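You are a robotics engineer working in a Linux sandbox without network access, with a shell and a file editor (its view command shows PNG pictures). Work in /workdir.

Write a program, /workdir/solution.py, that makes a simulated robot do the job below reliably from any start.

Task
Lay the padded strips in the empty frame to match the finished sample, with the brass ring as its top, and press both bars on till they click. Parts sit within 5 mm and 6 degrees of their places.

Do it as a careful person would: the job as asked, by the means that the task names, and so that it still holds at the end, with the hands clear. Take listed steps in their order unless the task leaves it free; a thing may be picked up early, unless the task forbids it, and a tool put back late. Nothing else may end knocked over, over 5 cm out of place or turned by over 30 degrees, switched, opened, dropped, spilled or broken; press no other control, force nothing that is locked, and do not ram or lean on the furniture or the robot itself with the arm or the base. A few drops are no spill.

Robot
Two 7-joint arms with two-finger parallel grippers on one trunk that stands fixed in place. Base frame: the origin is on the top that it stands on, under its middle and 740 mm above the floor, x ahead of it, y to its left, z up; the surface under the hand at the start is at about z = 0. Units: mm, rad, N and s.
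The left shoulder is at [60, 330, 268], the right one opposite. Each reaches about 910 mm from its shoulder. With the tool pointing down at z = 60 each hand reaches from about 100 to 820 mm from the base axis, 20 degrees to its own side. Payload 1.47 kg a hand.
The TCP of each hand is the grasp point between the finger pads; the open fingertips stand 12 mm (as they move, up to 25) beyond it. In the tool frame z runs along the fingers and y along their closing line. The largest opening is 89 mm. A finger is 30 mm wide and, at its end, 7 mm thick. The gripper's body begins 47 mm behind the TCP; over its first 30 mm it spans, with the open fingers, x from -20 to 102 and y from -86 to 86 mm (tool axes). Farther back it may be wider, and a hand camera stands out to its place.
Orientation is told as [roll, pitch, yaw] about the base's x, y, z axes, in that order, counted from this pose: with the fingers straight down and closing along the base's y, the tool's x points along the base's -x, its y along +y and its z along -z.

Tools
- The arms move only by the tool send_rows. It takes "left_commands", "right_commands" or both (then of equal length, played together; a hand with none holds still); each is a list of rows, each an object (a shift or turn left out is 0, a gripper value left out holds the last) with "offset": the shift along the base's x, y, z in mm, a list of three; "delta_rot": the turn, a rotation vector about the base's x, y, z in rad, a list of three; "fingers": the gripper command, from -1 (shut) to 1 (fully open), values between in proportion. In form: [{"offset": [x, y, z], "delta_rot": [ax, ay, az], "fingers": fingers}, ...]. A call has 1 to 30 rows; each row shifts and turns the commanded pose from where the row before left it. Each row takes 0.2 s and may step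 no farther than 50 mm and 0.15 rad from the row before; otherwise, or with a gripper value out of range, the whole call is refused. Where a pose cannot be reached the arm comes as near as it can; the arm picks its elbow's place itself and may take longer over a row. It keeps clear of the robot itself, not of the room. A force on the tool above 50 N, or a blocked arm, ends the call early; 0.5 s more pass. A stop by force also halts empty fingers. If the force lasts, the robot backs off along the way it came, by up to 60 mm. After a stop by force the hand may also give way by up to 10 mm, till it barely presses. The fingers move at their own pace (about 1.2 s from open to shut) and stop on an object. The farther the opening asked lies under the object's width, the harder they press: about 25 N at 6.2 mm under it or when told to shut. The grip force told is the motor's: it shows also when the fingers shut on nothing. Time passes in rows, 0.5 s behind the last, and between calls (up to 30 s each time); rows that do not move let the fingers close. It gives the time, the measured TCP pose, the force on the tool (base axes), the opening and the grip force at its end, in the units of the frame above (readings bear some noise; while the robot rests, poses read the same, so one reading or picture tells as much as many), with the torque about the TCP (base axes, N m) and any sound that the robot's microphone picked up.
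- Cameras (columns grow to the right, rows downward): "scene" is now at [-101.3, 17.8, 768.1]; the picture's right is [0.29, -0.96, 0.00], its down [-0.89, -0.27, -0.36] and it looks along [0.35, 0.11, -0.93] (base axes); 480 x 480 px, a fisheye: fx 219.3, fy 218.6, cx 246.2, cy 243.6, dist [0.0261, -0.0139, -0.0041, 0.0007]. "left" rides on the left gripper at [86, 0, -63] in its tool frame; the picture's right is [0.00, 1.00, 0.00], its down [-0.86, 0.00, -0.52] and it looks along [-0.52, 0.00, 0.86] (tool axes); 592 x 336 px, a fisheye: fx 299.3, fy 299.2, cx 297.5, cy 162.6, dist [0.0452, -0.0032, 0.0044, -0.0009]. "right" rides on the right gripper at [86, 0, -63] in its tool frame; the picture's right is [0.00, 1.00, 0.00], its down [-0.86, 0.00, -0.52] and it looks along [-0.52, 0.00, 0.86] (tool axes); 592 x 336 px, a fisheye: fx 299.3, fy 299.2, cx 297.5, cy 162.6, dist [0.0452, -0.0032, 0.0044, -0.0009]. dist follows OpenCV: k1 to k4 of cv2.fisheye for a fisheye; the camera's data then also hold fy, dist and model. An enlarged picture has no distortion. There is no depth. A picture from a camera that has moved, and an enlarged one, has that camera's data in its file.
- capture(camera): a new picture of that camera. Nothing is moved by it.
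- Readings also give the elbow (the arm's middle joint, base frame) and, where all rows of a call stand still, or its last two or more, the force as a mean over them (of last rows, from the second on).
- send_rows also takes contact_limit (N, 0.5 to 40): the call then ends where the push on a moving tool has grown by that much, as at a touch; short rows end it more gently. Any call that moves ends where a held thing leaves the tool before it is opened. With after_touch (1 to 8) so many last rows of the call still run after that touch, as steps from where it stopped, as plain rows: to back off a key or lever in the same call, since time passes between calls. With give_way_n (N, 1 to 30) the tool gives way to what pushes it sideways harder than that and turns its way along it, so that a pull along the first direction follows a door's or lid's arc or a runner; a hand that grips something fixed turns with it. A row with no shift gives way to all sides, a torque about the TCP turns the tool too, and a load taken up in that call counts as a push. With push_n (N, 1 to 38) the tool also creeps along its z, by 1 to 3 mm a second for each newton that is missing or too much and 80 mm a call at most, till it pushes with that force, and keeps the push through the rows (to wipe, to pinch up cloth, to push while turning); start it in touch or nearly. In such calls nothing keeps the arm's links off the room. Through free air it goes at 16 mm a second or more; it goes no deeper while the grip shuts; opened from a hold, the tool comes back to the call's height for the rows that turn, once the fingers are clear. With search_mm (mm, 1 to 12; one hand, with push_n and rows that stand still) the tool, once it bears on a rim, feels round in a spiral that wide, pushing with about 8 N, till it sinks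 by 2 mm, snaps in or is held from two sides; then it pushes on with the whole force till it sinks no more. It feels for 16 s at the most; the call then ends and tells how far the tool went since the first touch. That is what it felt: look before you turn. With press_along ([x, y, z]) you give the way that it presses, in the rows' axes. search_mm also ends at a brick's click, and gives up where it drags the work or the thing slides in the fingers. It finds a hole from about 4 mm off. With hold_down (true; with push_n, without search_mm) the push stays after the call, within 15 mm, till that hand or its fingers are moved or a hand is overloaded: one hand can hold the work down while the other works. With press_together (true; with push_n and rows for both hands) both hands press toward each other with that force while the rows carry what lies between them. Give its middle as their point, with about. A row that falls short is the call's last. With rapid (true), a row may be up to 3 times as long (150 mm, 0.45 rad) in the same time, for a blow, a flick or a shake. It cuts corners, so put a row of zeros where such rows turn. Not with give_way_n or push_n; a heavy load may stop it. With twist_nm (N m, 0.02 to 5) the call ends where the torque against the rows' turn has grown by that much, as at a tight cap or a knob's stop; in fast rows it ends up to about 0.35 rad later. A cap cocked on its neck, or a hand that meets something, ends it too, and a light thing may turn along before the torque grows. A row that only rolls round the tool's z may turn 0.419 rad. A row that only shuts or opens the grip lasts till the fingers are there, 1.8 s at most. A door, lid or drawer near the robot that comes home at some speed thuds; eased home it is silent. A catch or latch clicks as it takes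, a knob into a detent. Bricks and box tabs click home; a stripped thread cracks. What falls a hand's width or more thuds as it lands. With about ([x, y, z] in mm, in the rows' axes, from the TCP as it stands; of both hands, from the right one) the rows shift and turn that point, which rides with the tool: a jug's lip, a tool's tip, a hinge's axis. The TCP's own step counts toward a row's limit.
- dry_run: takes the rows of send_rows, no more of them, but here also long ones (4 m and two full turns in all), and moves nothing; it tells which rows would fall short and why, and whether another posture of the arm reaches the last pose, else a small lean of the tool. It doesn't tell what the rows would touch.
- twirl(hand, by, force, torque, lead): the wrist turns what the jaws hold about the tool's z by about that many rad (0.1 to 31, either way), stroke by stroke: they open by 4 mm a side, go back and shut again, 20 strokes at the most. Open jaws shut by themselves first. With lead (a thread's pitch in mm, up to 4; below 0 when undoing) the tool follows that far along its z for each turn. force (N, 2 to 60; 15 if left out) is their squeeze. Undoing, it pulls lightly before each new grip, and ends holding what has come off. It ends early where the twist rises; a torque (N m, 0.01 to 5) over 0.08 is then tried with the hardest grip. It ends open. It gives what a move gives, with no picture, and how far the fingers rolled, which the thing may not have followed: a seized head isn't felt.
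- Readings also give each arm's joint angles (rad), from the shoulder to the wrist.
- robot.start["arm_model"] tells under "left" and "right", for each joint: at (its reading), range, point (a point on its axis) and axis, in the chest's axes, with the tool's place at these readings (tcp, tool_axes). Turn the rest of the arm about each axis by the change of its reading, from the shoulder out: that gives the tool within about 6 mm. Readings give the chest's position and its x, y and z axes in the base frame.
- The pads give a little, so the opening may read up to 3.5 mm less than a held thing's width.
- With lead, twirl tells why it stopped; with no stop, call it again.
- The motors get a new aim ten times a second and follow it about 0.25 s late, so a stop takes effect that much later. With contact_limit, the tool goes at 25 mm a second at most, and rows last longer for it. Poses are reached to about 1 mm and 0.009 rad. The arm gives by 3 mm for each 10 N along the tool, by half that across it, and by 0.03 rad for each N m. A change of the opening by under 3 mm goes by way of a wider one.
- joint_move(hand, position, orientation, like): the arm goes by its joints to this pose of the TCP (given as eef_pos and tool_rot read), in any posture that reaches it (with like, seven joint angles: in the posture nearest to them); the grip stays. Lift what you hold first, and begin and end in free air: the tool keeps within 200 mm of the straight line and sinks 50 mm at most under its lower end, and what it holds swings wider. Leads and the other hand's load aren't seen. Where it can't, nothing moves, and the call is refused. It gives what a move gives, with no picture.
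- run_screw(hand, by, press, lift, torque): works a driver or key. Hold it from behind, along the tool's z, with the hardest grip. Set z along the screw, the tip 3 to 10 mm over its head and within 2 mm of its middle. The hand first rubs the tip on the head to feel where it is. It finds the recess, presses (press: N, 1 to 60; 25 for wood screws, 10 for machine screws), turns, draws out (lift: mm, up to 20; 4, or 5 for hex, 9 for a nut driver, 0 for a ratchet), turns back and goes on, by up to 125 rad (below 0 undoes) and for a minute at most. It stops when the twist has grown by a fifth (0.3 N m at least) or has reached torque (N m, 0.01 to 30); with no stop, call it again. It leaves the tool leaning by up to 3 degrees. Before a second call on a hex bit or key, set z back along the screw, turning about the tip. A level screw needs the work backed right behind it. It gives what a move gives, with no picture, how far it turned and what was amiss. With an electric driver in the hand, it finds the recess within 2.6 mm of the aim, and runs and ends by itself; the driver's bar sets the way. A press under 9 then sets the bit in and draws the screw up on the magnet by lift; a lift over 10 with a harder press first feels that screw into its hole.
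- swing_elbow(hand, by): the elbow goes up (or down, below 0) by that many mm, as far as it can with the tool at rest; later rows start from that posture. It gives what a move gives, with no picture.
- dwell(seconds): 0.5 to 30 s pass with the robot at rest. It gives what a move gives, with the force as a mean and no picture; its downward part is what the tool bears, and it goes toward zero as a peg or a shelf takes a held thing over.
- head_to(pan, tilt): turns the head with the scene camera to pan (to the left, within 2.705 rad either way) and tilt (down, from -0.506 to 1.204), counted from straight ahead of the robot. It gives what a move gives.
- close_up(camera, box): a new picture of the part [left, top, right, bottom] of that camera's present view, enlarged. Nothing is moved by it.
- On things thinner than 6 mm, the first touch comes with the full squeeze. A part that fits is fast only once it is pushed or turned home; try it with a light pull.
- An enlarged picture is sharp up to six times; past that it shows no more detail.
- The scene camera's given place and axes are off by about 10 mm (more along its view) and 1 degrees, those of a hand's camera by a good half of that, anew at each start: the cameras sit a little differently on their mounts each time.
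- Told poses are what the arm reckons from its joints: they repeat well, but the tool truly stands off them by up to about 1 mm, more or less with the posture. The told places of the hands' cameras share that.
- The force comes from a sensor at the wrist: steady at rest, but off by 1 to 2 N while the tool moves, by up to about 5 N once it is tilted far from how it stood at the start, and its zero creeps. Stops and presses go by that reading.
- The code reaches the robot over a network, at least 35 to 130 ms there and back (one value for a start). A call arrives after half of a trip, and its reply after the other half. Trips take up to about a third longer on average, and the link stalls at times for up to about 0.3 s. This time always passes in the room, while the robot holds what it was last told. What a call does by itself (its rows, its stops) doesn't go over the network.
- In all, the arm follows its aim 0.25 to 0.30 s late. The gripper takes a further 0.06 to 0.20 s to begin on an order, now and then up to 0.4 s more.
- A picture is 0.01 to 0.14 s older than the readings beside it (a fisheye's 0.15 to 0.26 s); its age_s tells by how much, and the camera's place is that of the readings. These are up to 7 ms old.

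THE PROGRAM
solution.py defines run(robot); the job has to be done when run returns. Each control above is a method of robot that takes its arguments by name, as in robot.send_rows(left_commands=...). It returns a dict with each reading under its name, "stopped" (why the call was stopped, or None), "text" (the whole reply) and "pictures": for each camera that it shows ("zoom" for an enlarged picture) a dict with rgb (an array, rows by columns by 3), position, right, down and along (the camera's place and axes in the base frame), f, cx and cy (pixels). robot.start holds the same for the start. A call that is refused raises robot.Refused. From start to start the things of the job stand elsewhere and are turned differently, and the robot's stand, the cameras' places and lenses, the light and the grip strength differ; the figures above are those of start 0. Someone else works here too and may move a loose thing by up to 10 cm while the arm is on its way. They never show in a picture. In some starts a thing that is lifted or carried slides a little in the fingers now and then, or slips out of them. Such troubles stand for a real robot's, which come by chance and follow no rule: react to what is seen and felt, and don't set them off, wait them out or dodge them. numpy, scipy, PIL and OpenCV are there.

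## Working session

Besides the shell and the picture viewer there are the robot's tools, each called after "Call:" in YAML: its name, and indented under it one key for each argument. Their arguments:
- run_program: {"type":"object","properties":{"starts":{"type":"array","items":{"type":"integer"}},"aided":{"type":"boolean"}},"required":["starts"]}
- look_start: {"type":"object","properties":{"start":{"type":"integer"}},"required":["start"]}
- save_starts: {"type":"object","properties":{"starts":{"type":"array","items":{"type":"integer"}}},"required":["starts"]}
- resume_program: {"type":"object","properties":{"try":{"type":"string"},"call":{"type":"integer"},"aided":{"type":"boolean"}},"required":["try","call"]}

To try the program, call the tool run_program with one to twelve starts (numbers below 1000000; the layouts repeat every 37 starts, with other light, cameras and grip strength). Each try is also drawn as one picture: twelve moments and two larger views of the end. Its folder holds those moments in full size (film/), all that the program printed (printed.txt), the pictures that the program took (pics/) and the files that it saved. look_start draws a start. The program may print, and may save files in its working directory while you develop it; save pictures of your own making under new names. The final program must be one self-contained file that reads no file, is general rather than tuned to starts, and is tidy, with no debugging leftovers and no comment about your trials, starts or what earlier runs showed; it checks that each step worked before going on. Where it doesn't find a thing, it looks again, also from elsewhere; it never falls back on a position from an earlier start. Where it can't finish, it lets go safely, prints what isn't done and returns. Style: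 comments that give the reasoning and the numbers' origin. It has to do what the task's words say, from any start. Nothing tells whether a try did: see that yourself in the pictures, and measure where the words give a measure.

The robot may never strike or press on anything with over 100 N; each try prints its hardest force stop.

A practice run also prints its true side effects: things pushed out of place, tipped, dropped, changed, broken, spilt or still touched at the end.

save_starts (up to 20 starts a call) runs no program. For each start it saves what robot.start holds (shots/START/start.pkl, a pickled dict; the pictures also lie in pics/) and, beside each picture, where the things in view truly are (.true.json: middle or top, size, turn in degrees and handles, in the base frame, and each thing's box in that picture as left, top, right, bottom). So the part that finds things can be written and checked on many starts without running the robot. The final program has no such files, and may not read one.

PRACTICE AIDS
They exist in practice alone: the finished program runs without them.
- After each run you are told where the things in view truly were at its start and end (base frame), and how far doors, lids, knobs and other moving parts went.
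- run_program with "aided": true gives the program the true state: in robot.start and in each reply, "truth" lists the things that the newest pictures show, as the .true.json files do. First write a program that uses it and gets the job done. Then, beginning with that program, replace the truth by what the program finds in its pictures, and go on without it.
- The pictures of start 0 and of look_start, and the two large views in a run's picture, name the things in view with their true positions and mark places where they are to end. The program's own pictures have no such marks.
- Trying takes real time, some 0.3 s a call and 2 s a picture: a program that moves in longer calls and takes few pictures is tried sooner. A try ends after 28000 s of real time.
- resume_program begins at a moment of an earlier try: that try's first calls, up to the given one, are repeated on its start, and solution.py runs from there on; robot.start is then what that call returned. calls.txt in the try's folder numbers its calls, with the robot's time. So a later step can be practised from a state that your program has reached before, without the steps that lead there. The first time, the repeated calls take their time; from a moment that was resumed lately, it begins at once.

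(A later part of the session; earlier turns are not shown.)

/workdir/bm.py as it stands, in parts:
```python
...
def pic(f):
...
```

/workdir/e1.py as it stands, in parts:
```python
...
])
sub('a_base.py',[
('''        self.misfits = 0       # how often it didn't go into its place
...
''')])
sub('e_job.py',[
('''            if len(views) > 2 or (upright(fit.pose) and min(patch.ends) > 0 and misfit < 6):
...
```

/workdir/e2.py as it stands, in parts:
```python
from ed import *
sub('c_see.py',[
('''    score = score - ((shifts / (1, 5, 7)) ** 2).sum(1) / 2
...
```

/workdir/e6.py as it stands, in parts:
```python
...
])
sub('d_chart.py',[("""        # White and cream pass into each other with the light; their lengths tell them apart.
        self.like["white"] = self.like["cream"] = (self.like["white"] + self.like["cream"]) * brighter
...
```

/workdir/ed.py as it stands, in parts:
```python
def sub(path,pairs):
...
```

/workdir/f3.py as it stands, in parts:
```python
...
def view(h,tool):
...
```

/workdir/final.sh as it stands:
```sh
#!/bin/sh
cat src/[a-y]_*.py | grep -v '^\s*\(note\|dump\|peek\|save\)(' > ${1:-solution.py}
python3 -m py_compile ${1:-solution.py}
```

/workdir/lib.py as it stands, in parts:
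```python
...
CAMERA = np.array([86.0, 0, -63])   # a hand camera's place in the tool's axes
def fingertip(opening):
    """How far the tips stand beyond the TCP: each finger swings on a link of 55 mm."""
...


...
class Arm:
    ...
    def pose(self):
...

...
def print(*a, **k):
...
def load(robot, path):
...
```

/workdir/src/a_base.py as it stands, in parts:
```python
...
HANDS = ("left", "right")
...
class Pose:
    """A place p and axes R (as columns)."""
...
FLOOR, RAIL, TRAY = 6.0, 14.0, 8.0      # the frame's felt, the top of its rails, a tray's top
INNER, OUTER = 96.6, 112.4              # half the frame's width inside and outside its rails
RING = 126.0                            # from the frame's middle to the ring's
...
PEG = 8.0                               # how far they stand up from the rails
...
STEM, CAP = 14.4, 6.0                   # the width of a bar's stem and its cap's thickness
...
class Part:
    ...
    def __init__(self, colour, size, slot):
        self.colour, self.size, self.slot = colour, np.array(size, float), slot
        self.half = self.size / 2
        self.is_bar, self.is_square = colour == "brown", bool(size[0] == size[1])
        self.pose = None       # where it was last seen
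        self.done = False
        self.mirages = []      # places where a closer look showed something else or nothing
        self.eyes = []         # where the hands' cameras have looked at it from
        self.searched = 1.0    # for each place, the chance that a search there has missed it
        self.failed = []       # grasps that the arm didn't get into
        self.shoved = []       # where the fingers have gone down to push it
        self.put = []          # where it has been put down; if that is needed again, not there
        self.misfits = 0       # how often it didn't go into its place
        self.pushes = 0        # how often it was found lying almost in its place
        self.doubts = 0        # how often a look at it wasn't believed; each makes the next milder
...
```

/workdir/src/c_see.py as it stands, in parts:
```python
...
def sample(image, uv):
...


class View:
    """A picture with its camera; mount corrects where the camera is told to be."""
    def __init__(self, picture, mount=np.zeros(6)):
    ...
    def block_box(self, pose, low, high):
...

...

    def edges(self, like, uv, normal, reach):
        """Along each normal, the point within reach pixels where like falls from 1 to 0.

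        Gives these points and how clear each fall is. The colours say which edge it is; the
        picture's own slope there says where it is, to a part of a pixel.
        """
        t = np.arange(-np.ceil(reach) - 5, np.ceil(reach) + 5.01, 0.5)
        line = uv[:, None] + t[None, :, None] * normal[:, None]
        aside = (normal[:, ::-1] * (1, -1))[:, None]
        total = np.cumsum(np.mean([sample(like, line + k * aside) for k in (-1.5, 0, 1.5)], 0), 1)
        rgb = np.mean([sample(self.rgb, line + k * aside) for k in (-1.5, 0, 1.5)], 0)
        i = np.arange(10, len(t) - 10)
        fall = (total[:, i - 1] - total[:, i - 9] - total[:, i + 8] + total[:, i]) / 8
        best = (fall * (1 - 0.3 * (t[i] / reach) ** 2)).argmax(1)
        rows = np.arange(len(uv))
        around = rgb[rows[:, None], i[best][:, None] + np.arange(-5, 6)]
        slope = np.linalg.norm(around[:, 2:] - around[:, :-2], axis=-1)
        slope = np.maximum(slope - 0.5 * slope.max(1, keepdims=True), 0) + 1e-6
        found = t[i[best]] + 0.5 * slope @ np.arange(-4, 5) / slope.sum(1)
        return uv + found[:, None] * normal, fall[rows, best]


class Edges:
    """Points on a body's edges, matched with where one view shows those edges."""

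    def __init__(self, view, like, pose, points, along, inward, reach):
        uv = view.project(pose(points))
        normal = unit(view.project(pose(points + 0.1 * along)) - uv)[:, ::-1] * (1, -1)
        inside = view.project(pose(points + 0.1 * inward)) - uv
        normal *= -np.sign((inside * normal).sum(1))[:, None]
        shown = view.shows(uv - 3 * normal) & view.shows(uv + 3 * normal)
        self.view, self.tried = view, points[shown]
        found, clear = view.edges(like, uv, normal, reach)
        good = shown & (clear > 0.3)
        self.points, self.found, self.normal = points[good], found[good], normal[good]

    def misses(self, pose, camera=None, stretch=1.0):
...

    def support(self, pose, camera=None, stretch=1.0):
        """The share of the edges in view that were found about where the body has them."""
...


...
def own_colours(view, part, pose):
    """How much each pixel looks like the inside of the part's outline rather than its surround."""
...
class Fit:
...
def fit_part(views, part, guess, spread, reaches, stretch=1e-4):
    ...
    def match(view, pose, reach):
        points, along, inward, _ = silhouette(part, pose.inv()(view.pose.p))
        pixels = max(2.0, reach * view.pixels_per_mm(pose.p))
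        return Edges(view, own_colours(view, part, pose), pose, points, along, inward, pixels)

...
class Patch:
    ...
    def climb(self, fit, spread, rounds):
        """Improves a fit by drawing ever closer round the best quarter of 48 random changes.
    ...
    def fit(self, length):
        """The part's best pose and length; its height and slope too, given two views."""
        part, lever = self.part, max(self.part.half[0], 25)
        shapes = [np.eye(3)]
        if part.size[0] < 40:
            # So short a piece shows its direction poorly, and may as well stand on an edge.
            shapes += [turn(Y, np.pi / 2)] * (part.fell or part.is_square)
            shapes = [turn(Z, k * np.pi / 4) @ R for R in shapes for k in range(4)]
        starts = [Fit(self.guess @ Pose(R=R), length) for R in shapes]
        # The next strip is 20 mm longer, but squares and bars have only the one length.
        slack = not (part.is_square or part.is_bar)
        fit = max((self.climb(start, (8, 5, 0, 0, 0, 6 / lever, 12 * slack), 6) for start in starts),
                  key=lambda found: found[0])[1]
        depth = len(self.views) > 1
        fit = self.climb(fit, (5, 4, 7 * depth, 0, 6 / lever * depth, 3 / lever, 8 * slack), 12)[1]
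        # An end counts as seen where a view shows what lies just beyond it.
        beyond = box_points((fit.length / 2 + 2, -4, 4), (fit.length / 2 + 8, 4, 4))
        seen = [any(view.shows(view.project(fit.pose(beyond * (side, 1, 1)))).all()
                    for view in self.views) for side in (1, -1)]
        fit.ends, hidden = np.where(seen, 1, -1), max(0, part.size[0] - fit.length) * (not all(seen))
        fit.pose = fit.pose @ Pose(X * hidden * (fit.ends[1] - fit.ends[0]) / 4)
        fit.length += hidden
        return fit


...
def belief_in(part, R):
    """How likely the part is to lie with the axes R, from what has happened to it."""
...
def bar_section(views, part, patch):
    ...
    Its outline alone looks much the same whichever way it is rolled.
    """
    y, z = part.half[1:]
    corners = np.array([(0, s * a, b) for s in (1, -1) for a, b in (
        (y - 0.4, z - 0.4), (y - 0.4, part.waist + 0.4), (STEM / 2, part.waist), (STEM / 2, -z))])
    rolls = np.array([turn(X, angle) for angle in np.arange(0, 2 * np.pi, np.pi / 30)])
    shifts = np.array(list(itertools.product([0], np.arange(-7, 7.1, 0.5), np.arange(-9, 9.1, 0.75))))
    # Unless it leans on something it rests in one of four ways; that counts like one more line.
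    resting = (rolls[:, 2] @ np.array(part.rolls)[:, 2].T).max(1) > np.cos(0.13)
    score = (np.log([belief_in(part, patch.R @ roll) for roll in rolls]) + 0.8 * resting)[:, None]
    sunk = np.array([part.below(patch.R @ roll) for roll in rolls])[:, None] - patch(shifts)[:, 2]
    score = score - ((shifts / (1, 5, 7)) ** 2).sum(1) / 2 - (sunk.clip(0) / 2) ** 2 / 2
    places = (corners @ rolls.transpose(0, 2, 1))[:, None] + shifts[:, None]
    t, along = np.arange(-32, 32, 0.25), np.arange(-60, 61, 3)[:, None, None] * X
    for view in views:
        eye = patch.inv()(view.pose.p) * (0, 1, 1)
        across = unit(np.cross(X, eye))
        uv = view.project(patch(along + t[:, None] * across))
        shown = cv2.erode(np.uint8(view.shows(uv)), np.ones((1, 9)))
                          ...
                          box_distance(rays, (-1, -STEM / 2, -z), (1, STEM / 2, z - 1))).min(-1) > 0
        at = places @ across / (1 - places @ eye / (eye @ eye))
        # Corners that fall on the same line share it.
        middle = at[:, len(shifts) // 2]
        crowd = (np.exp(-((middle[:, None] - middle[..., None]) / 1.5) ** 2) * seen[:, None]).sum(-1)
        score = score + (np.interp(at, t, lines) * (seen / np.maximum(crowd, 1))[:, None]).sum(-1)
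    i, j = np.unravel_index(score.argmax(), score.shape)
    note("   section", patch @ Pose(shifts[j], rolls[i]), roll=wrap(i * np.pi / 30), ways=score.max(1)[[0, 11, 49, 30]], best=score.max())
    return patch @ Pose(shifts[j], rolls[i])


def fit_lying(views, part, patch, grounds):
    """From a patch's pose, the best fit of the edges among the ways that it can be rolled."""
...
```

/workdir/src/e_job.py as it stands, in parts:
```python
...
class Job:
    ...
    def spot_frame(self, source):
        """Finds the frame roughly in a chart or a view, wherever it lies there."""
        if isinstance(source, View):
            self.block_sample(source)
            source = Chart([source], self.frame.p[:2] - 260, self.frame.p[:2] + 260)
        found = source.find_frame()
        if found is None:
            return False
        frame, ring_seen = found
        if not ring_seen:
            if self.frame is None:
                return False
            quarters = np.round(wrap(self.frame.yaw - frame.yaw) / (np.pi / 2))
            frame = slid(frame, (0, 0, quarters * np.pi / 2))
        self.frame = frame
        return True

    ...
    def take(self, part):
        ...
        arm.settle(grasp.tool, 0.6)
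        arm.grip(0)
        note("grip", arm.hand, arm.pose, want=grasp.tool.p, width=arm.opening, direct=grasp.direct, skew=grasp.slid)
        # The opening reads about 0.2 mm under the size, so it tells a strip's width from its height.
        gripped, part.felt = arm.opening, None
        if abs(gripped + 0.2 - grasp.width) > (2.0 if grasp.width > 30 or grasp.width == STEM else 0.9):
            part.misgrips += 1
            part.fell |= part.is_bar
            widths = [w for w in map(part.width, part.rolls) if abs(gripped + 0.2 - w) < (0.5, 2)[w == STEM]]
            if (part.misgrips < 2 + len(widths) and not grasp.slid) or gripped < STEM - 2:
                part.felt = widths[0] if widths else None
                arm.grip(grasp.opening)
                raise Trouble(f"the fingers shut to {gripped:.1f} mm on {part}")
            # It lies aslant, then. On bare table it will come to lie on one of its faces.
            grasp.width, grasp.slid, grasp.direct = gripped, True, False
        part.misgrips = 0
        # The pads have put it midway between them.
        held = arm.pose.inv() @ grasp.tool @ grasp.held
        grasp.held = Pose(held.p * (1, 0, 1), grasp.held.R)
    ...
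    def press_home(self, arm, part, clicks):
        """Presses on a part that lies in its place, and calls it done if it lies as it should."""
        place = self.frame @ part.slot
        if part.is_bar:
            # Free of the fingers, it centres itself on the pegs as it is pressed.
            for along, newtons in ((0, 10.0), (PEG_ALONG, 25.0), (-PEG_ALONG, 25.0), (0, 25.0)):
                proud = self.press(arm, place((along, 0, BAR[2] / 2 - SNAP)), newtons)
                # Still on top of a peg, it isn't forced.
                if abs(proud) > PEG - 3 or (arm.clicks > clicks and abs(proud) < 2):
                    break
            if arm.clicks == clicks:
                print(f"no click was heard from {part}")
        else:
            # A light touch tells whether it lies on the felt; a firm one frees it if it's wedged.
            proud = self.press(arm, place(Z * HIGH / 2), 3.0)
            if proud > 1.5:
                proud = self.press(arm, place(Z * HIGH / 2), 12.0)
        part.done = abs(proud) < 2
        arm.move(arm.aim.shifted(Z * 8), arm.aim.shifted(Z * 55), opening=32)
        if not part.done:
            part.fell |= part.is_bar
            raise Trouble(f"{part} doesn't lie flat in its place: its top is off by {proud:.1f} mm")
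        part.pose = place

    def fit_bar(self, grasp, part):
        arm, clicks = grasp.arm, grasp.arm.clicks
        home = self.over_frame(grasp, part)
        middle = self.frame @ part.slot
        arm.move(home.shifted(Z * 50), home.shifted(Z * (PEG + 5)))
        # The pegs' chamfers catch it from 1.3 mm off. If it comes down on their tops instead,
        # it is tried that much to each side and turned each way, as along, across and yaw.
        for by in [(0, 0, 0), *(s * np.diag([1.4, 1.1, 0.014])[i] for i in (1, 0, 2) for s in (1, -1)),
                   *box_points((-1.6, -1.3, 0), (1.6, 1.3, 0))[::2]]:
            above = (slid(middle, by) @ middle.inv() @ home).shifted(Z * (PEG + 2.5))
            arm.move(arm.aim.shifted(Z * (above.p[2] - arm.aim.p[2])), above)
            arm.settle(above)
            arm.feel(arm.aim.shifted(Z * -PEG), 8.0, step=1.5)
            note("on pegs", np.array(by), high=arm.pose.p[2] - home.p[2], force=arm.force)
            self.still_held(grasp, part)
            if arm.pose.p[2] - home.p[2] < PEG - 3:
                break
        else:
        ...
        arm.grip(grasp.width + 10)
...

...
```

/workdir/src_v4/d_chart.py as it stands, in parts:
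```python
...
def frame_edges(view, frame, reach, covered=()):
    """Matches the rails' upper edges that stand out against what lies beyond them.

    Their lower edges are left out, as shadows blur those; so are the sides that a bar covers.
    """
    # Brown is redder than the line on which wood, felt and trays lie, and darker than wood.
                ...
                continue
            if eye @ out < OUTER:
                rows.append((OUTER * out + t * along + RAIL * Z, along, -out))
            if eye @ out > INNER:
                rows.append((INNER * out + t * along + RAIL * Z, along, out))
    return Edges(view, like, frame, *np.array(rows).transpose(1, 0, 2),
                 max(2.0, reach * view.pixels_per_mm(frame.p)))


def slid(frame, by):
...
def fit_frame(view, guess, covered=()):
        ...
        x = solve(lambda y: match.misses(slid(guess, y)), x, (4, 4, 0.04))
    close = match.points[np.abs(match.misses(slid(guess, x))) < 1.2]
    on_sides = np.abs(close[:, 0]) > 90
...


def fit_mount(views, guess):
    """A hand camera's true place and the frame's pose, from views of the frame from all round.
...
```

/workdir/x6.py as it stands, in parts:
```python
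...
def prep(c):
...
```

```bash
cd /workdir; cat > e3.py <<'EOF'
from ed import *
sub('e_job.py',[
('''            widths = [w for w in map(part.width, part.rolls) if abs(gripped + 0.2 - w) < (0.5, 2)[w == STEM]]
''','''            widths = [w for w in map(part.width, part.rolls)
                      if abs(gripped + 0.2 - w) < (2.0 if w == STEM else 0.4)]
'''),
('''        frame, ring_seen = found
        if not ring_seen:
''','''        frame, ring_seen = found
        # Once the work has begun, a yellow piece in the hand could pass for the ring.
        if self.ready or not ring_seen:
'''),
('''                # Still on top of a peg, it isn't forced.
                if abs(proud) > PEG - 3 or (arm.clicks > clicks and abs(proud) < 2):
                    break
            if arm.clicks == clicks:
''','''                part.clicked |= arm.clicks > clicks
                # Still on top of a peg, it isn't forced; but a click can jolt the hand back as far.
                if abs(proud) < 2 if part.clicked else abs(proud) > PEG - 3:
                    break
            if not part.clicked:
'''),
('''        arm, clicks = grasp.arm, grasp.arm.clicks
''','''        arm, clicks, part.clicked = grasp.arm, grasp.arm.clicks, False
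'''),
])
sub('a_base.py',[
('''        self.done = False
''','''        self.done = self.clicked = False
''')])
sub('c_see.py',[
('''    def edges(self, like, uv, normal, reach):
        """Along each normal, the point within reach pixels where like falls from 1 to 0.

        Gives these points and how clear each fall is. The colours say which edge it is; the
        picture's own slope there says where it is, to a part of a pixel.
        """''','''    def edges(self, like, image, uv, normal, reach):
        """Along each normal, the point within reach pixels where like falls from 1 to 0.

        Gives these points and how clear each fall is. The colours say which edge it is; the
        image's slope there says where it is, to a part of a pixel.
        """'''),
('''        rgb = np.mean([sample(self.rgb, line + k * aside) for k in (-1.5, 0, 1.5)], 0)
''','''        values = np.atleast_3d(np.mean([sample(image, line + k * aside) for k in (-1.5, 0, 1.5)], 0))
'''),
('''        around = rgb[rows''','''        around = values[rows'''),
('''    def __init__(self, view, like, pose, points, along, inward, reach):''','''    def __init__(self, view, like, image, pose, points, along, inward, reach):'''),
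('''view.edges(like, uv, normal, reach)''','''view.edges(like, image, uv, normal, reach)'''),
('''        return Edges(view, own_colours(view, part, pose), pose, points, along, inward, pixels)''',
 '''        return Edges(view, own_colours(view, part, pose), view.rgb, pose, points, along, inward, pixels)'''),
('''        # The next strip is 20 mm longer, but squares and bars have only the one length.
        slack = not (part.is_square or part.is_bar)
        fit = max((self.climb(start, (8, 5, 0, 0, 0, 6 / lever, 12 * slack), 6) for start in starts),
                  key=lambda found: found[0])[1]
        depth = len(self.views) > 1
        fit = self.climb(fit, (5, 4, 7 * depth, 0, 6 / lever * depth, 3 / lever, 8 * slack), 12)[1]
''','''
        def slack(fit):
            """The next strip is 20 mm longer; a length that stands upright can't be told."""
            return not part.is_square and abs(fit.pose.R[2, 0]) < 0.7

        fit = max((self.climb(start, (8, 5, 0, 0, 0, 6 / lever, 12 * slack(start)), 6)
                   for start in starts), key=lambda found: found[0])[1]
        depth, stretch = len(self.views) > 1, 8 * slack(fit)
        if part.is_bar:
            # Bars are all of one length, but the rails have their colour and would add to it.
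            fit.length, stretch = part.size[0], 0
        fit = self.climb(fit, (5, 4, 7 * depth, 0, 6 / lever * depth, 3 / lever, stretch), 12)[1]
'''),
('''    resting = (rolls[:, 2] @ np.array(part.rolls)[:, 2].T).max(1) > np.cos(0.13)
    score = (np.log([belief_in(part, patch.R @ roll) for roll in rolls]) + 0.8 * resting)[:, None]
''','''    nearness = rolls[:, 2] @ np.array(part.rolls)[:, 2].T
    score = (np.log([belief_in(part, patch.R @ roll) for roll in rolls])
             + 0.8 * (nearness.max(1) > np.cos(0.13)))[:, None]
'''),
('''    return patch @ Pose(shifts[j], rolls[i])


def fit_lying''','''    # The lines tell the roll to about a quarter of a radian.
    rests = nearness[i].max() > np.cos(0.25)
    return patch @ Pose(shifts[j], part.rolls[nearness[i].argmax()] if rests else rolls[i])


def fit_lying'''),
])
sub('d_chart.py',[
('''    Their lower edges are left out, as shadows blur those; so are the sides that a bar covers.
''','''    Their lower edges are left out, as their walls are dark; so are the sides that a bar covers.
'''),
('''            if eye @ out < OUTER:
                rows.append((OUTER * out + t * along + RAIL * Z, along, -out))
''','''            # From up to 14 mm outside a rail, its outer wall shows under 2 pixels wide.
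            if eye @ out < OUTER + 14:
                z = RAIL if eye @ out < OUTER else RAIL / 2
                rows.append((OUTER * out + t * along + z * Z, along, -out))
'''),
('''    return Edges(view, like, frame, *np.array(rows).transpose(1, 0, 2),
''','''    # A shadow's edge can lie within 2 mm of a rail's, but only the rail's changes the redness.
    # Blur draws that change toward the darker side, which the weight by brightness undoes.
    image = np.clip(redness, -0.02, 0.25) * np.exp(view.colour[..., 2] / 2)
    return Edges(view, like, image, frame, *np.array(rows).transpose(1, 0, 2),
'''),
('''np.abs(match.misses(slid(guess, x))) < 1.2]''','''np.abs(match.misses(slid(guess, x))) < 1.5]'''),
])
EOF
python3 e3.py; ./build.sh x8.py; OMP_NUM_THREADS=1 python3 f3.py; cat > f6.py <<'EOF'
# calibration check: refit the mounts from the runs' calibration views
from bm import *
import glob,lib
for run in sorted(glob.glob('runs/03[05]*')+glob.glob('runs/028*')):
    if not os.path.exists(run+'/prep.pkl'): continue
    st=pickle.load(open(run+'/prep.pkl','rb')); fr=Pose(*st['frame'][1:])
    files=[f[:-5] for f in sorted(glob.glob(run+'/pics/*.json')) if not os.path.basename(f).startswith('000')]
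    for k,hand in enumerate(HANDS):
        V=[]
        for f in files[:26]:
            if f.endswith(hand):
                c=pic(f)
                if min(abs(c['position'][2]-z) for z in (278,213))<3 and len(V)<5:
                    v=View(c); A=np.array([[0,1,0],[-0.856,0,-0.517],[-0.517,0,0.856]]).T
                    R=v.told.R@A.T; tool=Pose(v.told.p-R@CAMERA,R); y,tip=44,fingertip(88)
                    for s, (x, thick, back) in itertools.product((1, -1), ((16, 9, -1), (16, 19, 16),(18, 30, 36), (20, 45, 52))):
                        v.block_box(tool, (-x, s * (y - 0.5), -45), (x, s * (y + thick), tip - back))
                    V.append(v)
        r=fit_mount(V,slid(fr,(3,-3,0.02))) if len(V)>2 else None
        print(run[5:],hand,len(V),r and (((r[0]-st['arms'][k][0])*(1,1,1,100,100,100)).round(1),(r[1].p-fr.p).round(1)[:2], np.round([frame_edges(v,r[1],1.5).support(r[1]) for v in V],2).min()))
EOF
OMP_NUM_THREADS=1 python3 f6.py
```

```text
509 fail 0 sd [0.54 0.39 0.44] mean [-0.16  0.15  0.03] >1.5: 13 >2.5: 0
028_start38 left 5 (array([ 0.3, -0.8, -0.5, -0.3, -0.1,  0.2]), array([-0.2, -0. ]), np.float64(0.93))
028_start38 right 5 (array([ 0. , -0.2, -0.2, -0.1, -0. ,  0. ]), array([ 1.1, -0.5]), np.float64(0.93))
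028_start40 left 5 (array([-0. , -0.7, -0.8, -0.3,  0.1, -0.3]), array([-0.2,  0. ]), np.float64(0.92))
028_start40 right 5 (array([ 0.2, -0.2, -0.6, -0.1, -0. , -0.2]), array([-1. , -0.2]), np.float64(0.97))
028_start41 left 5 (array([-0.9, -0.4, -0.7, -0.1,  0.3, -0. ]), array([-0.3,  0.1]), np.float64(0.93))
028_start41 right 5 (array([ 0.8, -0.3, -0.5, -0.1, -0.3, -0. ]), array([-1.4,  0.7]), np.float64(0.97))
028_start45 left 5 (array([ 0.1, -0.4, -0.5, -0.2, -0. , -0.1]), array([-0.1, -0. ]), np.float64(0.93))
028_start45 right 5 (array([ 0.8, -0.4, -0.5, -0.2, -0.2, -0.1]), array([0.6, 0.3]), np.float64(0.93))
028_start47 left 5 (array([-0.3, -0.1, -0.6, -0.1,  0.1, -0. ]), array([-0.4,  0.9]), np.float64(0.96))
028_start47 right 5 (array([-0.8,  0.1, -0.5, -0.1,  0.3, -0.3]), array([-0.2, -0.1]), np.float64(0.96))
028_start48 left 5 (array([-0. , -0.4,  0. , -0.2, -0.1,  0.6]), array([-18.3,  -3.2]), np.float64(0.92))
028_start48 right 5 None
028_start50 left 5 (array([-0.1,  0. , -0.6, -0. , -0.1,  0.7]), array([-0.8,  0.1]), np.float64(0.87))
028_start50 right 5 (array([ 0. ,  0. , -0.5, -0. , -0. , -0.1]), array([-0.4, -0. ]), np.float64(0.93))
028_start51 left 5 (array([ 1. , -0.2, -0.2, -0.1, -0.4,  0.1]), array([-0.2, -0.2]), np.float64(0.9))
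028_start51 right 5 (array([ 0. ,  0. , -0.4, -0. ,  0.4, -1.4]), array([-0.3,  0.2]), np.float64(0.86))
028_start53 left 5 None
028_start53 right 5 None
028_start54 left 5 (array([ 0.3, -0.3, -0.3, -0.1, -0.2,  0.4]), array([-0. ,  0.2]), np.float64(0.91))
028_start54 right 5 (array([-0.7, -0.1, -0.1, -0.1,  0.3, -0.4]), array([-0.3, -0.1]), np.float64(0.95))
028_start57 left 5 (array([-0.5, -0.3, -0.2, -0.1,  0.2, -0.2]), array([-0.2, -0.1]), np.float64(0.94))
028_start57 right 5 (array([ 0.8,  0.6, -0.2,  0.1, -0.4,  0.8]), array([ 1.3, -0.2]), np.float64(0.96))
028_start60 left 5 (array([-0.8, -0.6, -0.6, -0.3,  0.5, -1.1]), array([-0.2,  0.1]), np.float64(0.93))
028_start60 right 5 (array([ 0.7,  0.1, -0.5, -0. , -0.4,  0.7]), array([-1.1,  0.2]), np.float64(0.97))
030_start45 left 5 (array([-0.2, -0.4, -0.5, -0.2,  0.1, -0.1]), array([-0.1,  0. ]), np.float64(0.94))
030_start45 right 5 (array([ 0.8, -0.6, -0.5, -0.2, -0.3,  0.3]), array([0.5, 0.4]), np.float64(0.95))
030_start48 left 5 (array([ 0.7, -0.3, -0. , -0.2, -0.5,  1.1]), array([-17.6,  -3.5]), np.float64(0.84))
030_start48 right 5 None
030_start53 left 5 (array([-0. , -0.1, -0.5, -0.1,  0. , -0.2]), array([-0.3, -0. ]), np.float64(0.84))
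030_start53 right 5 (array([ 0.1, -0.7, -0.4, -0.3, -0.1,  0.2]), array([-0.8,  0.4]), np.float64(0.81))
030_start60 left 5 (array([-0.8, -0.7, -0.6, -0.3,  0.4, -0.7]), array([-0.2,  0.1]), np.float64(0.93))
030_start60 right 5 (array([ 0.5, -0. , -0.6, -0.1, -0.4,  0.9]), array([-1. ,  0.1]), np.float64(0.97))
035_start61 left 5 (array([-0.3,  0.1, -0.4, -0. ,  0.1,  0.2]), array([-0.1, -0.1]), np.float64(0.81))
035_start61 right 5 (array([ 0. , -0.3, -0.6, -0.1, -0. ,  0.1]), array([-0.3, -0.8]), np.float64(0.96))
035_start68 left 5 (array([-0.5, -0.8, -0.7, -0.3,  0.1, -0.1]), array([-0.2,  0. ]), np.float64(0.94))
035_start68 right 5 (array([ 0.2, -0.4, -0.4, -0.2, -0.1, -0. ]), array([-0.7,  0.1]), np.float64(0.94))
035_start73 left 5 None
035_start73 right 5 None
035_start82 left 5 (array([ 0.1, -0.3, -0.5, -0.2, -0. , -0. ]), array([-0.2, -0. ]), np.float64(0.88))
035_start82 right 5 (array([ 1.4, -0.5, -0.5, -0.2, -0.5,  0. ]), array([ 0.3, -0.6]), np.float64(0.92))
```

```bash
cd /workdir; grep -h calibrated runs/02[8]*/printed.txt runs/03*/printed.txt | sed 's/.*tip=//' | awk '{s+=$1; q+=$1*$1; n++} END {print n, s/n, sqrt(q/n-(s/n)^2)}'; cat > f7.py <<'EOF'
import lib,sys
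lib.OUTER=float(sys.argv[1]); lib.INNER=float(sys.argv[2])
import io,contextlib,re,numpy as np
s=open('f6.py').read().replace("print(run[5:],hand,len(V),r and","r and OUT.append((r[0]-st['arms'][k][0])[2]); (run[5:],hand,len(V),r and").replace("+glob.glob('runs/028*')","")
OUT=[]; exec(s); print(sys.argv[1:],np.mean(OUT))
EOF
export OMP_NUM_THREADS=1; python3 f7.py 112.4 96.6 & python3 f7.py 112.2 96.5; wait
```

```text
56 0.33 0.35607
['112.4', '96.6'] -0.4561156789470741
['112.2', '96.5'] -0.02976422801523531
```

```bash
cd /workdir; sed -i 's/^INNER, OUTER = 96.6, 112.4 /INNER, OUTER = 96.5, 112.2 /' src/a_base.py; ./build.sh x8.py; cat > tst.py <<'EOF'
# smoke test of the rarely used branches' syntax: names used but never defined
import ast,builtins,sys
src=open(sys.argv[1] if len(sys.argv)>1 else 'solution.py').read(); tree=ast.parse(src)
defined=set(dir(builtins))
for n in ast.walk(tree):
    if isinstance(n,(ast.FunctionDef,ast.ClassDef)): defined.add(n.name)
    elif isinstance(n,ast.Name) and isinstance(n.ctx,ast.Store): defined.add(n.id)
    elif isinstance(n,ast.arg): defined.add(n.arg)
    elif isinstance(n,ast.alias): defined.add((n.asname or n.name).split('.')[0])
    elif isinstance(n,ast.ExceptHandler) and n.name: defined.add(n.name)
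used={n.id for n in ast.walk(tree) if isinstance(n,ast.Name) and isinstance(n.ctx,ast.Load)}
print('undefined',used-defined)
attrs={n.attr for n in ast.walk(tree) if isinstance(n,ast.Attribute) and isinstance(n.ctx,ast.Load)}
print('unused',sorted(d for d in defined-set(dir(builtins))-used-attrs))
print('unused attrs',sorted({n.attr for n in ast.walk(tree) if isinstance(n,ast.Attribute) and isinstance(n.ctx,ast.Store)}-attrs))
EOF
./final.sh /tmp/fin.py; python3 tst.py /tmp/fin.py
```

```text
undefined set()
unused ['_', '__call__', '__init__', '__matmul__', '__str__', 'run']
unused attrs []
```

Call:
run_program:
  starts: [73,82,56,58]

```text
start 73: the program ran to its end; ended at 1532 s after 1016 calls; force stops 0; side effects: none; picture: runs/036_start73/film.png
truly, at the start (base frame, mm): patchwork frame middle [366.0, 230.0, 11.0], turned -90.0 degrees; long padded strip middle [245.0, 552.0, 17.0], turned -90.0 degrees; short padded strip middle [171.0, 284.0, 9.0], turned -89.0 degrees; short padded strip middle [294.0, 676.0, 16.0], turned -79.0 degrees; short padded strip middle [191.0, 425.0, 9.0], turned -92.0 degrees; long padded strip middle [341.0, 562.0, 17.0], turned -90.0 degrees; short padded strip middle [490.0, 404.0, 17.0], turned 140.0 degrees; short padded strip middle [94.0, 564.0, 9.0], turned 105.0 degrees; long padded strip middle [357.0, 444.0, 17.0], turned -168.0 degrees; short padded strip middle [413.0, 583.0, 17.0], turned -101.0 degrees; padded square middle [598.0, 392.0, 9.0], turned -94.0 degrees; short padded strip middle [405.0, -139.0, 17.0], turned 76.0 degrees; long padded strip middle [139.0, -223.0, 9.0], turned -35.0 degrees; long padded strip middle [293.0, -8.0, 17.0], turned -90.0 degrees; short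 padded strip middle [97.0, 52.0, 9.0], turned -120.0 degrees; long padded strip middle [170.0, 148.0, 9.0], turned -78.0 degrees
truly, at the end (base frame, mm): patchwork frame middle [366.0, 229.0, 11.0], turned -90.0 degrees; long padded strip middle [437.0, 229.0, 15.0], turned -90.0 degrees; short padded strip middle [350.0, 162.0, 15.0], turned 180.0 degrees; short padded strip middle [340.0, 274.0, 15.0], turned 180.0 degrees; long padded strip middle [264.0, 219.0, 15.0], turned -90.0 degrees; short padded strip middle [340.0, 254.0, 15.0], turned 0.0 degrees; short padded strip middle [340.0, 294.0, 15.0], turned 0.0 degrees; long padded strip middle [304.0, 218.0, 15.0], turned 90.0 degrees; short padded strip middle [350.0, 142.0, 15.0], turned 180.0 degrees; padded square middle [349.0, 227.0, 15.0], turned 180.0 degrees; short padded strip middle [341.0, 315.0, 15.0], turned 180.0 degrees; long padded strip middle [323.0, 218.0, 15.0], turned 90.0 degrees; long padded strip middle [416.0, 228.0, 15.0], turned -90.0 degrees; short padded strip middle [350.0, 181.0, 15.0], turned 180.0 degrees; long padded strip middle [284.0, 218.0, 15.0], turned -90.0 degrees; long padded strip middle [396.0, 228.0, 15.0], turned -90.0 degrees

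start 82: the program ran to its end; ended at 1740 s after 1148 calls; force stops 0; side effects: none; picture: runs/036_start82/film.png
truly, at the start (base frame, mm): patchwork frame middle [367.0, 137.0, 11.0], turned -89.0 degrees; long padded strip middle [241.0, 458.0, 17.0], turned -87.0 degrees; short padded strip middle [281.0, 267.0, 10.0], turned -9.0 degrees; short padded strip middle [288.0, 490.0, 17.0], turned -87.0 degrees; short padded strip middle [295.0, 356.0, 17.0], turned -87.0 degrees; long padded strip middle [433.0, 447.0, 17.0], turned -83.0 degrees; short padded strip middle [96.0, 463.0, 9.0], turned 70.0 degrees; short padded strip middle [442.0, 576.0, 17.0], turned 7.0 degrees; long padded strip middle [176.0, 87.0, 9.0], turned -124.0 degrees; short padded strip middle [382.0, 415.0, 17.0], turned 96.0 degrees; padded square middle [153.0, 329.0, 9.0], turned -52.0 degrees; short padded strip middle [216.0, -81.0, 16.0], turned -98.0 degrees; long padded strip middle [481.0, 5.0, 10.0], turned 178.0 degrees; long padded strip middle [347.0, -230.0, 17.0], turned 146.0 degrees; short padded strip middle [404.0, -334.0, 10.0], turned -160.0 degrees; long padded strip middle [89.0, 3.0, 9.0], turned 103.0 degrees
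truly, at the end (base frame, mm): patchwork frame middle [368.0, 133.0, 11.0], turned -90.0 degrees; long padded strip middle [241.0, 458.0, 17.0], turned -87.0 degrees; short padded strip middle [352.0, 107.0, 15.0], turned 0.0 degrees; short padded strip middle [352.0, 66.0, 15.0], turned -180.0 degrees; short padded strip middle [342.0, 178.0, 15.0], turned 0.0 degrees; long padded strip middle [266.0, 122.0, 15.0], turned -90.0 degrees; short padded strip middle [341.0, 159.0, 15.0], turned 0.0 degrees; short padded strip middle [341.0, 199.0, 15.0], turned 0.0 degrees; long padded strip middle [306.0, 122.0, 15.0], turned -89.0 degrees; short padded strip middle [353.0, 47.0, 15.0], turned 0.0 degrees; padded square middle [352.0, 133.0, 15.0], turned -179.0 degrees; short padded strip middle [362.0, 218.0, 16.0], turned 0.0 degrees; long padded strip middle [325.0, 122.0, 15.0], turned 91.0 degrees; long padded strip middle [418.0, 133.0, 15.0], turned -90.0 degrees; short padded strip middle [353.0, 86.0, 15.0], turned -180.0 degrees; long padded strip middle [286.0, 122.0, 15.0], turned 90.0 degrees

start 56: the program ran to its end; ended at 1586 s after 1049 calls; force stops 0; side effects: none; picture: runs/036_start56/film.png
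truly, at the start (base frame, mm): patchwork frame middle [370.0, -179.0, 11.0], turned -89.0 degrees; long padded strip middle [245.0, 152.0, 17.0], turned -90.0 degrees; short padded strip middle [132.0, -68.0, 9.0], turned 28.0 degrees; short padded strip middle [292.0, 235.0, 17.0], turned 78.0 degrees; short padded strip middle [102.0, -141.0, 9.0], turned 168.0 degrees; long padded strip middle [341.0, 162.0, 17.0], turned -90.0 degrees; short padded strip middle [83.0, 159.0, 9.0], turned 164.0 degrees; short padded strip middle [419.0, 192.0, 17.0], turned -75.0 degrees; long padded strip middle [409.0, 18.0, 17.0], turned -111.0 degrees; short padded strip middle [605.0, 161.0, 9.0], turned -48.0 degrees; padded square middle [49.0, 98.0, 9.0], turned 128.0 degrees; short padded strip middle [195.0, -461.0, 14.0], turned 4.0 degrees; long padded strip middle [160.0, -546.0, 9.0], turned -101.0 degrees; long padded strip middle [590.0, -390.0, 13.0], turned 170.0 degrees; short padded strip middle [330.0, -550.0, 17.0], turned 124.0 degrees; long padded strip middle [320.0, -396.0, 17.0], turned -101.0 degrees
truly, at the end (base frame, mm): patchwork frame middle [306.0, -201.0, 11.0], turned -90.0 degrees; long padded strip middle [377.0, -201.0, 15.0], turned -90.0 degrees; short padded strip middle [289.0, -228.0, 15.0], turned 0.0 degrees; short padded strip middle [290.0, -268.0, 15.0], turned 0.0 degrees; short padded strip middle [280.0, -155.0, 15.0], turned -180.0 degrees; long padded strip middle [204.0, -211.0, 15.0], turned -90.0 degrees; short padded strip middle [280.0, -175.0, 15.0], turned -180.0 degrees; short padded strip middle [280.0, -135.0, 15.0], turned 180.0 degrees; long padded strip middle [243.0, -212.0, 15.0], turned -90.0 degrees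; short padded strip middle [290.0, -287.0, 15.0], turned 0.0 degrees; padded square middle [290.0, -202.0, 15.0], turned 90.0 degrees; short padded strip middle [280.0, -116.0, 15.0], turned 180.0 degrees; long padded strip middle [263.0, -212.0, 15.0], turned -90.0 degrees; long padded strip middle [356.0, -202.0, 15.0], turned -90.0 degrees; short padded strip middle [290.0, -248.0, 15.0], turned -180.0 degrees; long padded strip middle [224.0, -212.0, 15.0], turned -90.0 degrees

start 58: the program ran to its end; ended at 1178 s after 813 calls; force stops 0; side effects: none; picture: runs/036_start58/film.png
truly, at the start (base frame, mm): patchwork frame middle [374.0, -265.0, 11.0], turned -93.0 degrees; long padded strip middle [245.0, 52.0, 17.0], turned -90.0 degrees; short padded strip middle [163.0, -309.0, 9.0], turned -23.0 degrees; short padded strip middle [289.0, -19.0, 17.0], turned -88.0 degrees; short padded strip middle [442.0, 3.0, 17.0], turned -110.0 degrees; long padded strip middle [154.0, 30.0, 9.0], turned 63.0 degrees; short padded strip middle [240.0, -90.0, 17.0], turned 98.0 degrees; short padded strip middle [326.0, -39.0, 17.0], turned 91.0 degrees; long padded strip middle [154.0, -147.0, 9.0], turned 129.0 degrees; short padded strip middle [418.0, 150.0, 17.0], turned -70.0 degrees; padded square middle [341.0, 121.0, 17.0], turned 130.0 degrees; short padded strip middle [367.0, -464.0, 17.0], turned -176.0 degrees; long padded strip middle [257.0, -772.0, 9.0], turned -58.0 degrees; long padded strip middle [109.0, -568.0, 9.0], turned -140.0 degrees; short padded strip middle [152.0, -420.0, 9.0], turned 156.0 degrees; long padded strip middle [571.0, -467.0, 13.0], turned 176.0 degrees
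truly, at the end (base frame, mm): patchwork frame middle [374.0, -267.0, 11.0], turned -93.0 degrees; long padded strip middle [444.0, -271.0, 15.0], turned -93.0 degrees; short padded strip middle [357.0, -293.0, 15.0], turned -3.0 degrees; short padded strip middle [354.0, -333.0, 15.0], turned 177.0 degrees; short padded strip middle [351.0, -221.0, 15.0], turned 177.0 degrees; long padded strip middle [272.0, -272.0, 15.0], turned 87.0 degrees; short padded strip middle [349.0, -241.0, 15.0], turned 177.0 degrees; short padded strip middle [352.0, -201.0, 15.0], turned 177.0 degrees; long padded strip middle [312.0, -275.0, 15.0], turned -93.0 degrees; short padded strip middle [353.0, -352.0, 15.0], turned 177.0 degrees; padded square middle [358.0, -267.0, 15.0], turned 87.0 degrees; short padded strip middle [353.0, -180.0, 15.0], turned 177.0 degrees; long padded strip middle [332.0, -275.0, 15.0], turned 87.0 degrees; long padded strip middle [424.0, -271.0, 15.0], turned -93.0 degrees; short padded strip middle [355.0, -313.0, 15.0], turned -3.0 degrees; long padded strip middle [292.0, -273.0, 15.0], turned -93.0 degrees
```

```bash
cd /workdir; for s in 73 82 56 58; do echo == $s; grep -E "TROUBLE|DROP|PLAN|END|push|shove|set down|stopped \(" runs/036_start$s/printed.txt | sed 's/ piece of / /; s/the //g' | cut -c1-140; done
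```

```text
== 73
   0 #0 PLAN {9: 'hover', 16: 'low', 0: 'low', 17: 'hover'}
 106 #74 set down [380 -30 1.2] <373.3 -46.2 37.4|0.000 0.000 1.178> way=0
 148 #98 TROUBLE right arm fell short: stopped in row 6 (right hand): held thing left tool; commanded pose is now measured one
 158 #106 TROUBLE views of white 172 mm don't agree
 168 #114 TROUBLE views of white 172 mm don't agree
 191 #127 TROUBLE fingers didn't get down beside white 172 mm
 220 #143 TROUBLE fingers shut to 0.0 mm on white 172 mm
 235 #153 TROUBLE views of white 172 mm don't agree
 260 #168 TROUBLE fingers shut to 0.0 mm on white 172 mm
 289 #182 TROUBLE fingers didn't get down beside white 172 mm
 321 #200 TROUBLE fingers shut to 0.0 mm on white 172 mm
 333 #208 TROUBLE views of white 172 mm don't agree
 363 #232 DROP white 172 mm low
 363 #232 TROUBLE white 172 mm slipped out of fingers
 377 #242 push <290.3 225.7 42.9|0.000 0.000 -1.575> out=4.43
 386 #248 push <256.7 330.5 42.9|0.000 0.000 -1.575> out=5.03
 426 #273 TROUBLE fingers shut to 0.0 mm on white 152 mm
 572 #373 TROUBLE cream 92 mm met something 14.1 mm too high
 620 #406 set down [380 0 4.3] <383.0 7.2 36.2|0.000 -0.300 -1.963> way=0
 700 #456 set down [290 -270 4.7] <290.0 -263.3 34.1|0.000 -0.300 -1.571> way=0
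 767 #501 set down [380 0 2.4] <385.4 -5.4 35.9|0.000 -0.300 2.356> way=0
 832 #543 set down [380 450 4.7] <380.0 457.1 35.7|0.000 -0.300 -1.571> way=0
 900 #587 DROP green 52 mm hover
 900 #587 TROUBLE green 52 mm slipped out of fingers
 961 #629     joint_move ['stopped (left hand): held thing left tool; commanded pose is now measured one']
 963 #629 TROUBLE left arm was stopped: stopped (left hand): held thing left tool; commanded pose is now measured one
 971 #636 TROUBLE green 72 mm isn't where it seemed to be
1030 #679 set down [350 480 5.1] <345.9 489.9 34.7|-0.000 -0.450 -1.178> way=0
1264 #845 DROP teal 192 mm low
1264 #845 TROUBLE teal 192 mm slipped out of fingers
1281 #856 TROUBLE fingers didn't get down beside teal 192 mm
1302 #867 TROUBLE fingers didn't get down beside teal 192 mm
1338 #889 TROUBLE right arm fell short: None
1344 #894 TROUBLE right arm fell short: None
1345 #895 set down [350 -60 4.3] <368.9 -14.0 38.7|0.001 0.002 -1.960> way=0
1442 #957 DROP a bar hover
1442 #957 TROUBLE a bar slipped out of fingers
1532 #1016 END real=1838.98
== 82
   0 #0 PLAN {12: 'hover', 15: 'low', 1: 'low', 17: 'hover'}
 145 #113 DROP white 152 mm low
 145 #113 TROUBLE white 152 mm slipped out of fingers
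 170 #127 push <360.0 81.2 42.6|0.000 0.000 -3.125> out=8.92
 177 #132 push <455.4 44.3 42.6|0.000 0.000 -3.125> out=8.19
 221 #163 set down [410 420 2] <432.8 364.9 35.9|-0.000 -0.300 1.963> way=0
 375 #269 TROUBLE fingers shut to 18.0 mm on cream 72 mm
 399 #284 set down [590 -300 3.5] <584.3 -286.3 31.3|0.650 -0.000 -2.749> way=1.00
 485 #340 set down [380 450 0] <380.0 435.0 31.6|0.650 0.000 0.000> way=1.00
 563 #390 TROUBLE fingers didn't get down beside yellow 32 mm
 587 #405 TROUBLE right arm fell short: None
 606 #417 TROUBLE fingers shut to 18.4 mm on yellow 32 mm
 629 #431 TROUBLE fingers didn't get down beside yellow 32 mm
 652 #445 TROUBLE fingers didn't get down beside yellow 32 mm
 669 #456 shove right <315.9 260.5 34.2|0.000 0.000 -0.172> way=[-38.4 6.7 0] cost=-27.11
 700 #475 TROUBLE fingers didn't get down beside yellow 32 mm
 724 #489 TROUBLE fingers shut to 18.0 mm on yellow 32 mm
 748 #505 set down [440 420 5.5] <428.9 408.7 32.6|0.650 0.000 -0.785> way=1.00
 751 #510 TROUBLE joint_move was refused: it found no way there; nothing moved
 752 #511 set down [440 390 5.1] <425.5 383.8 32.6|0.650 0.000 -1.178> way=1.00
 851 #571 TROUBLE left arm fell short: None
 852 #573 set down [410 360 4.7] <410.0 375.3 32.4|0.000 -0.600 -1.571> way=0
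 852 #574     joint_move ['stopped (left hand): held thing left tool; commanded pose is now measured one']
 855 #574 TROUBLE left arm was stopped: stopped (left hand): held thing left tool; commanded pose is now measured one
 930 #627 set down [410 390 4.7] <410.0 401.6 34.7|0.000 -0.450 -1.571> way=0
1072 #727 set down [380 -390 3.9] <398.1 -371.9 37.2|0.000 0.000 -2.356> way=0
1106 #750 DROP orange 112 mm hover
1106 #750 TROUBLE orange 112 mm slipped out of fingers
1241 #846 DROP teal 172 mm low
1241 #846 TROUBLE teal 172 mm slipped out of fingers
1259 #858 TROUBLE fingers didn't get down beside teal 172 mm
1277 #869 TROUBLE fingers didn't get down beside teal 172 mm
1293 #880 TROUBLE fingers didn't get down beside teal 172 mm
1310 #891 shove left <452.1 226.8 42.9|0.000 0.000 -3.120> way=[-39 -0.8 0] cost=-10.00
1342 #910 TROUBLE fingers didn't get down beside teal 172 mm
1361 #921 TROUBLE fingers didn't get down beside teal 172 mm
1377 #932 TROUBLE fingers didn't get down beside teal 172 mm
1393 #943 shove left <398.0 248.5 44.3|0.000 0.000 -3.114> way=[1.1 -39 0] cost=-10.00
1426 #962 TROUBLE fingers didn't get down beside teal 172 mm
1445 #973 TROUBLE fingers didn't get down beside teal 172 mm
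1462 #984 TROUBLE fingers didn't get down beside teal 172 mm
1488 #1001 TROUBLE teal 172 mm doesn't lie flat in its place: its top is off by 6.0 mm
1498 #1008 shove left <338.3 246.1 44.9|0.000 0.000 -3.122> way=[0.8 -39 0] cost=-10.00
1537 #1030 TROUBLE fingers didn't get down beside teal 172 mm
1557 #1044 TROUBLE fingers shut to 3.2 mm on teal 172 mm
1575 #1055 TROUBLE fingers didn't get down beside teal 172 mm
1597 #1069 TROUBLE fingers didn't get down beside teal 172 mm
1608 #1077 shove right <234.2 218.4 47.2|0.000 0.000 -3.118> way=[39 0.9 0] cost=-10.00
1648 #1099 TROUBLE fingers didn't get down beside teal 172 mm
1680 #1116 TROUBLE fingers didn't get down beside teal 172 mm
1707 #1130 TROUBLE fingers didn't get down beside teal 172 mm
1723 #1141 shove left <302.1 239.2 40.1|0.000 0.000 -3.137> way=[0.2 -39 0] cost=-10.00
1740 #1148 END teal 172 mm teal piece of 192 mm a bar a bar real=2048.21
== 56
   0 #0 PLAN {13: 'hover', 11: 'low', 0: 'low', 18: 'hover'}
 123 #93 DROP white 172 mm low
 123 #93 TROUBLE white 172 mm slipped out of fingers
 138 #103 push <233.3 -201.2 42.2|0.000 0.000 1.564> out=8.43
 148 #111 push <196.0 -96.2 42.2|0.000 0.000 1.564> out=9.37
 193 #141     joint_move ['heard: thud', 'stopped (left hand): held thing left tool; commanded pose is now measured one']
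 195 #141 TROUBLE left arm was stopped: stopped (left hand): held thing left tool; commanded pose is now measured one
 211 #152 TROUBLE views of white 152 mm don't agree
 227 #162 TROUBLE views of white 152 mm don't agree
 253 #177 TROUBLE fingers shut to 10.2 mm on white 152 mm
 280 #193 set down [620 150 2.4] <615.1 134.0 31.3|-0.650 0.000 2.356> way=-1.00
 370 #244 set down [350 120 4.7] <350.0 120.4 38.2|0.000 0.000 -1.571> way=0
 558 #370 TROUBLE what was taken for yellow 52 mm is yellow piece of 32 mm
 565 #376 TROUBLE yellow 52 mm isn't where it seemed to be
 597 #397 set down [350 90 2.4] <358.8 81.2 38.2|0.000 0.000 2.356> way=0
 600 #399     joint_move ['stopped (right hand): held thing left tool; commanded pose is now measured one']
 603 #399 TROUBLE right arm was stopped: stopped (right hand): held thing left tool; commanded pose is now measured one
 830 #557 DROP orange 92 mm low
 830 #557 TROUBLE orange 92 mm slipped out of fingers
 845 #567 push <289.8 -125.5 42.2|0.000 0.000 3.134> out=8.43
 856 #575 push <354.3 -155.0 42.2|0.000 0.000 3.134> out=8.82
 940 #635 DROP blue 132 mm hover
 940 #635 TROUBLE blue 132 mm slipped out of fingers
1041 #705 set down [350 -450 4.3] <359.8 -426.4 36.6|0.000 -0.300 -1.963> way=0
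1114 #758 TROUBLE teal 192 mm met something 6.3 mm too high
1124 #765 TROUBLE teal 192 mm met something 5.8 mm too high
1127 #767 set down [350 120 2.4] <369.9 100.5 38.6|0.001 0.004 2.350> way=0
1248 #854 set down [350 150 2.4] <381.6 118.4 35.3|0.000 0.000 2.356> way=0
1276 #871 set down [350 120 2.4] <381.5 88.5 35.1|0.000 0.000 2.356> way=0
1303 #888 set down [620 150 1.2] <602.9 108.7 34.9|0.000 0.000 1.178> way=0
1343 #909 set down [620 180 4.3] <637.1 221.3 33.8|0.000 0.000 -1.963> way=0
1373 #927 set down [590 180 4.7] <590.0 224.8 34.4|0.000 0.000 -1.571> way=0
1401 #943 set down [590 210 4.7] <590.0 254.5 34.2|0.000 0.000 -1.571> way=0
1429 #960 set down [590 240 4.7] <590.0 283.9 34.5|0.000 0.000 -1.571> way=0
1456 #976 set down [620 210 4.7] <620.0 254.6 34.7|0.000 0.000 -1.571> way=0
1490 #994 set down [620 240 1.6] <620.0 195.5 34.8|0.000 0.000 1.571> way=0
1516 #1010 set down [590 270 1.6] <590.0 225.5 34.5|0.000 0.000 1.571> way=0
1544 #1026 set down [620 270 1.6] <620.0 225.1 34.9|0.000 0.000 1.571> way=0
1571 #1042 set down [590 300 1.6] <590.0 255.3 34.9|0.000 0.000 1.571> way=0
1586 #1049 END a bar real=1895.91
== 58
   0 #0 PLAN {12: 'hover', 9: 'low', 0: 'low', 18: 'hover'}
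 116 #87 DROP white 172 mm low
 116 #87 TROUBLE white 172 mm slipped out of fingers
 130 #97 push <301.0 -260.9 42.7|0.000 0.000 -1.627> out=6.74
 140 #105 push <270.6 -154.4 42.7|0.000 0.000 -1.627> out=10.08
 220 #161 set down [650 60 5.1] <650.1 59.8 37.4|0.000 0.000 -1.178> way=0
 382 #268 TROUBLE left arm finds no free way
 400 #274 TROUBLE left arm finds no free way
 426 #282 TROUBLE cream 72 mm isn't where it seemed to be
 456 #303 set down [410 -570 4.3] <413.9 -560.5 34.4|0.000 -0.450 -1.963> way=0
 566 #381 set down [380 -60 3.5] <389.5 -56.1 36.5|0.000 -0.300 -2.749> way=0
 668 #453 DROP green 52 mm low
 668 #453 TROUBLE green 52 mm slipped out of fingers
 682 #463 push <356.8 -214.5 42.7|0.000 0.000 3.088> out=4.67
 692 #471 push <400.1 -242.1 42.7|0.000 0.000 3.088> out=5.32
 812 #557 DROP orange 112 mm hover
 812 #557 TROUBLE orange 112 mm slipped out of fingers
 836 #573 set down [380 -570 0.8] <380.2 -569.8 37.5|0.000 0.000 0.785> way=0
1084 #753 set down [350 0 3.9] <381.1 31.1 34.5|0.000 0.000 -2.356> way=0
1127 #780 DROP a bar hover
1127 #780 TROUBLE a bar slipped out of fingers
1178 #813 END real=1467.57
```

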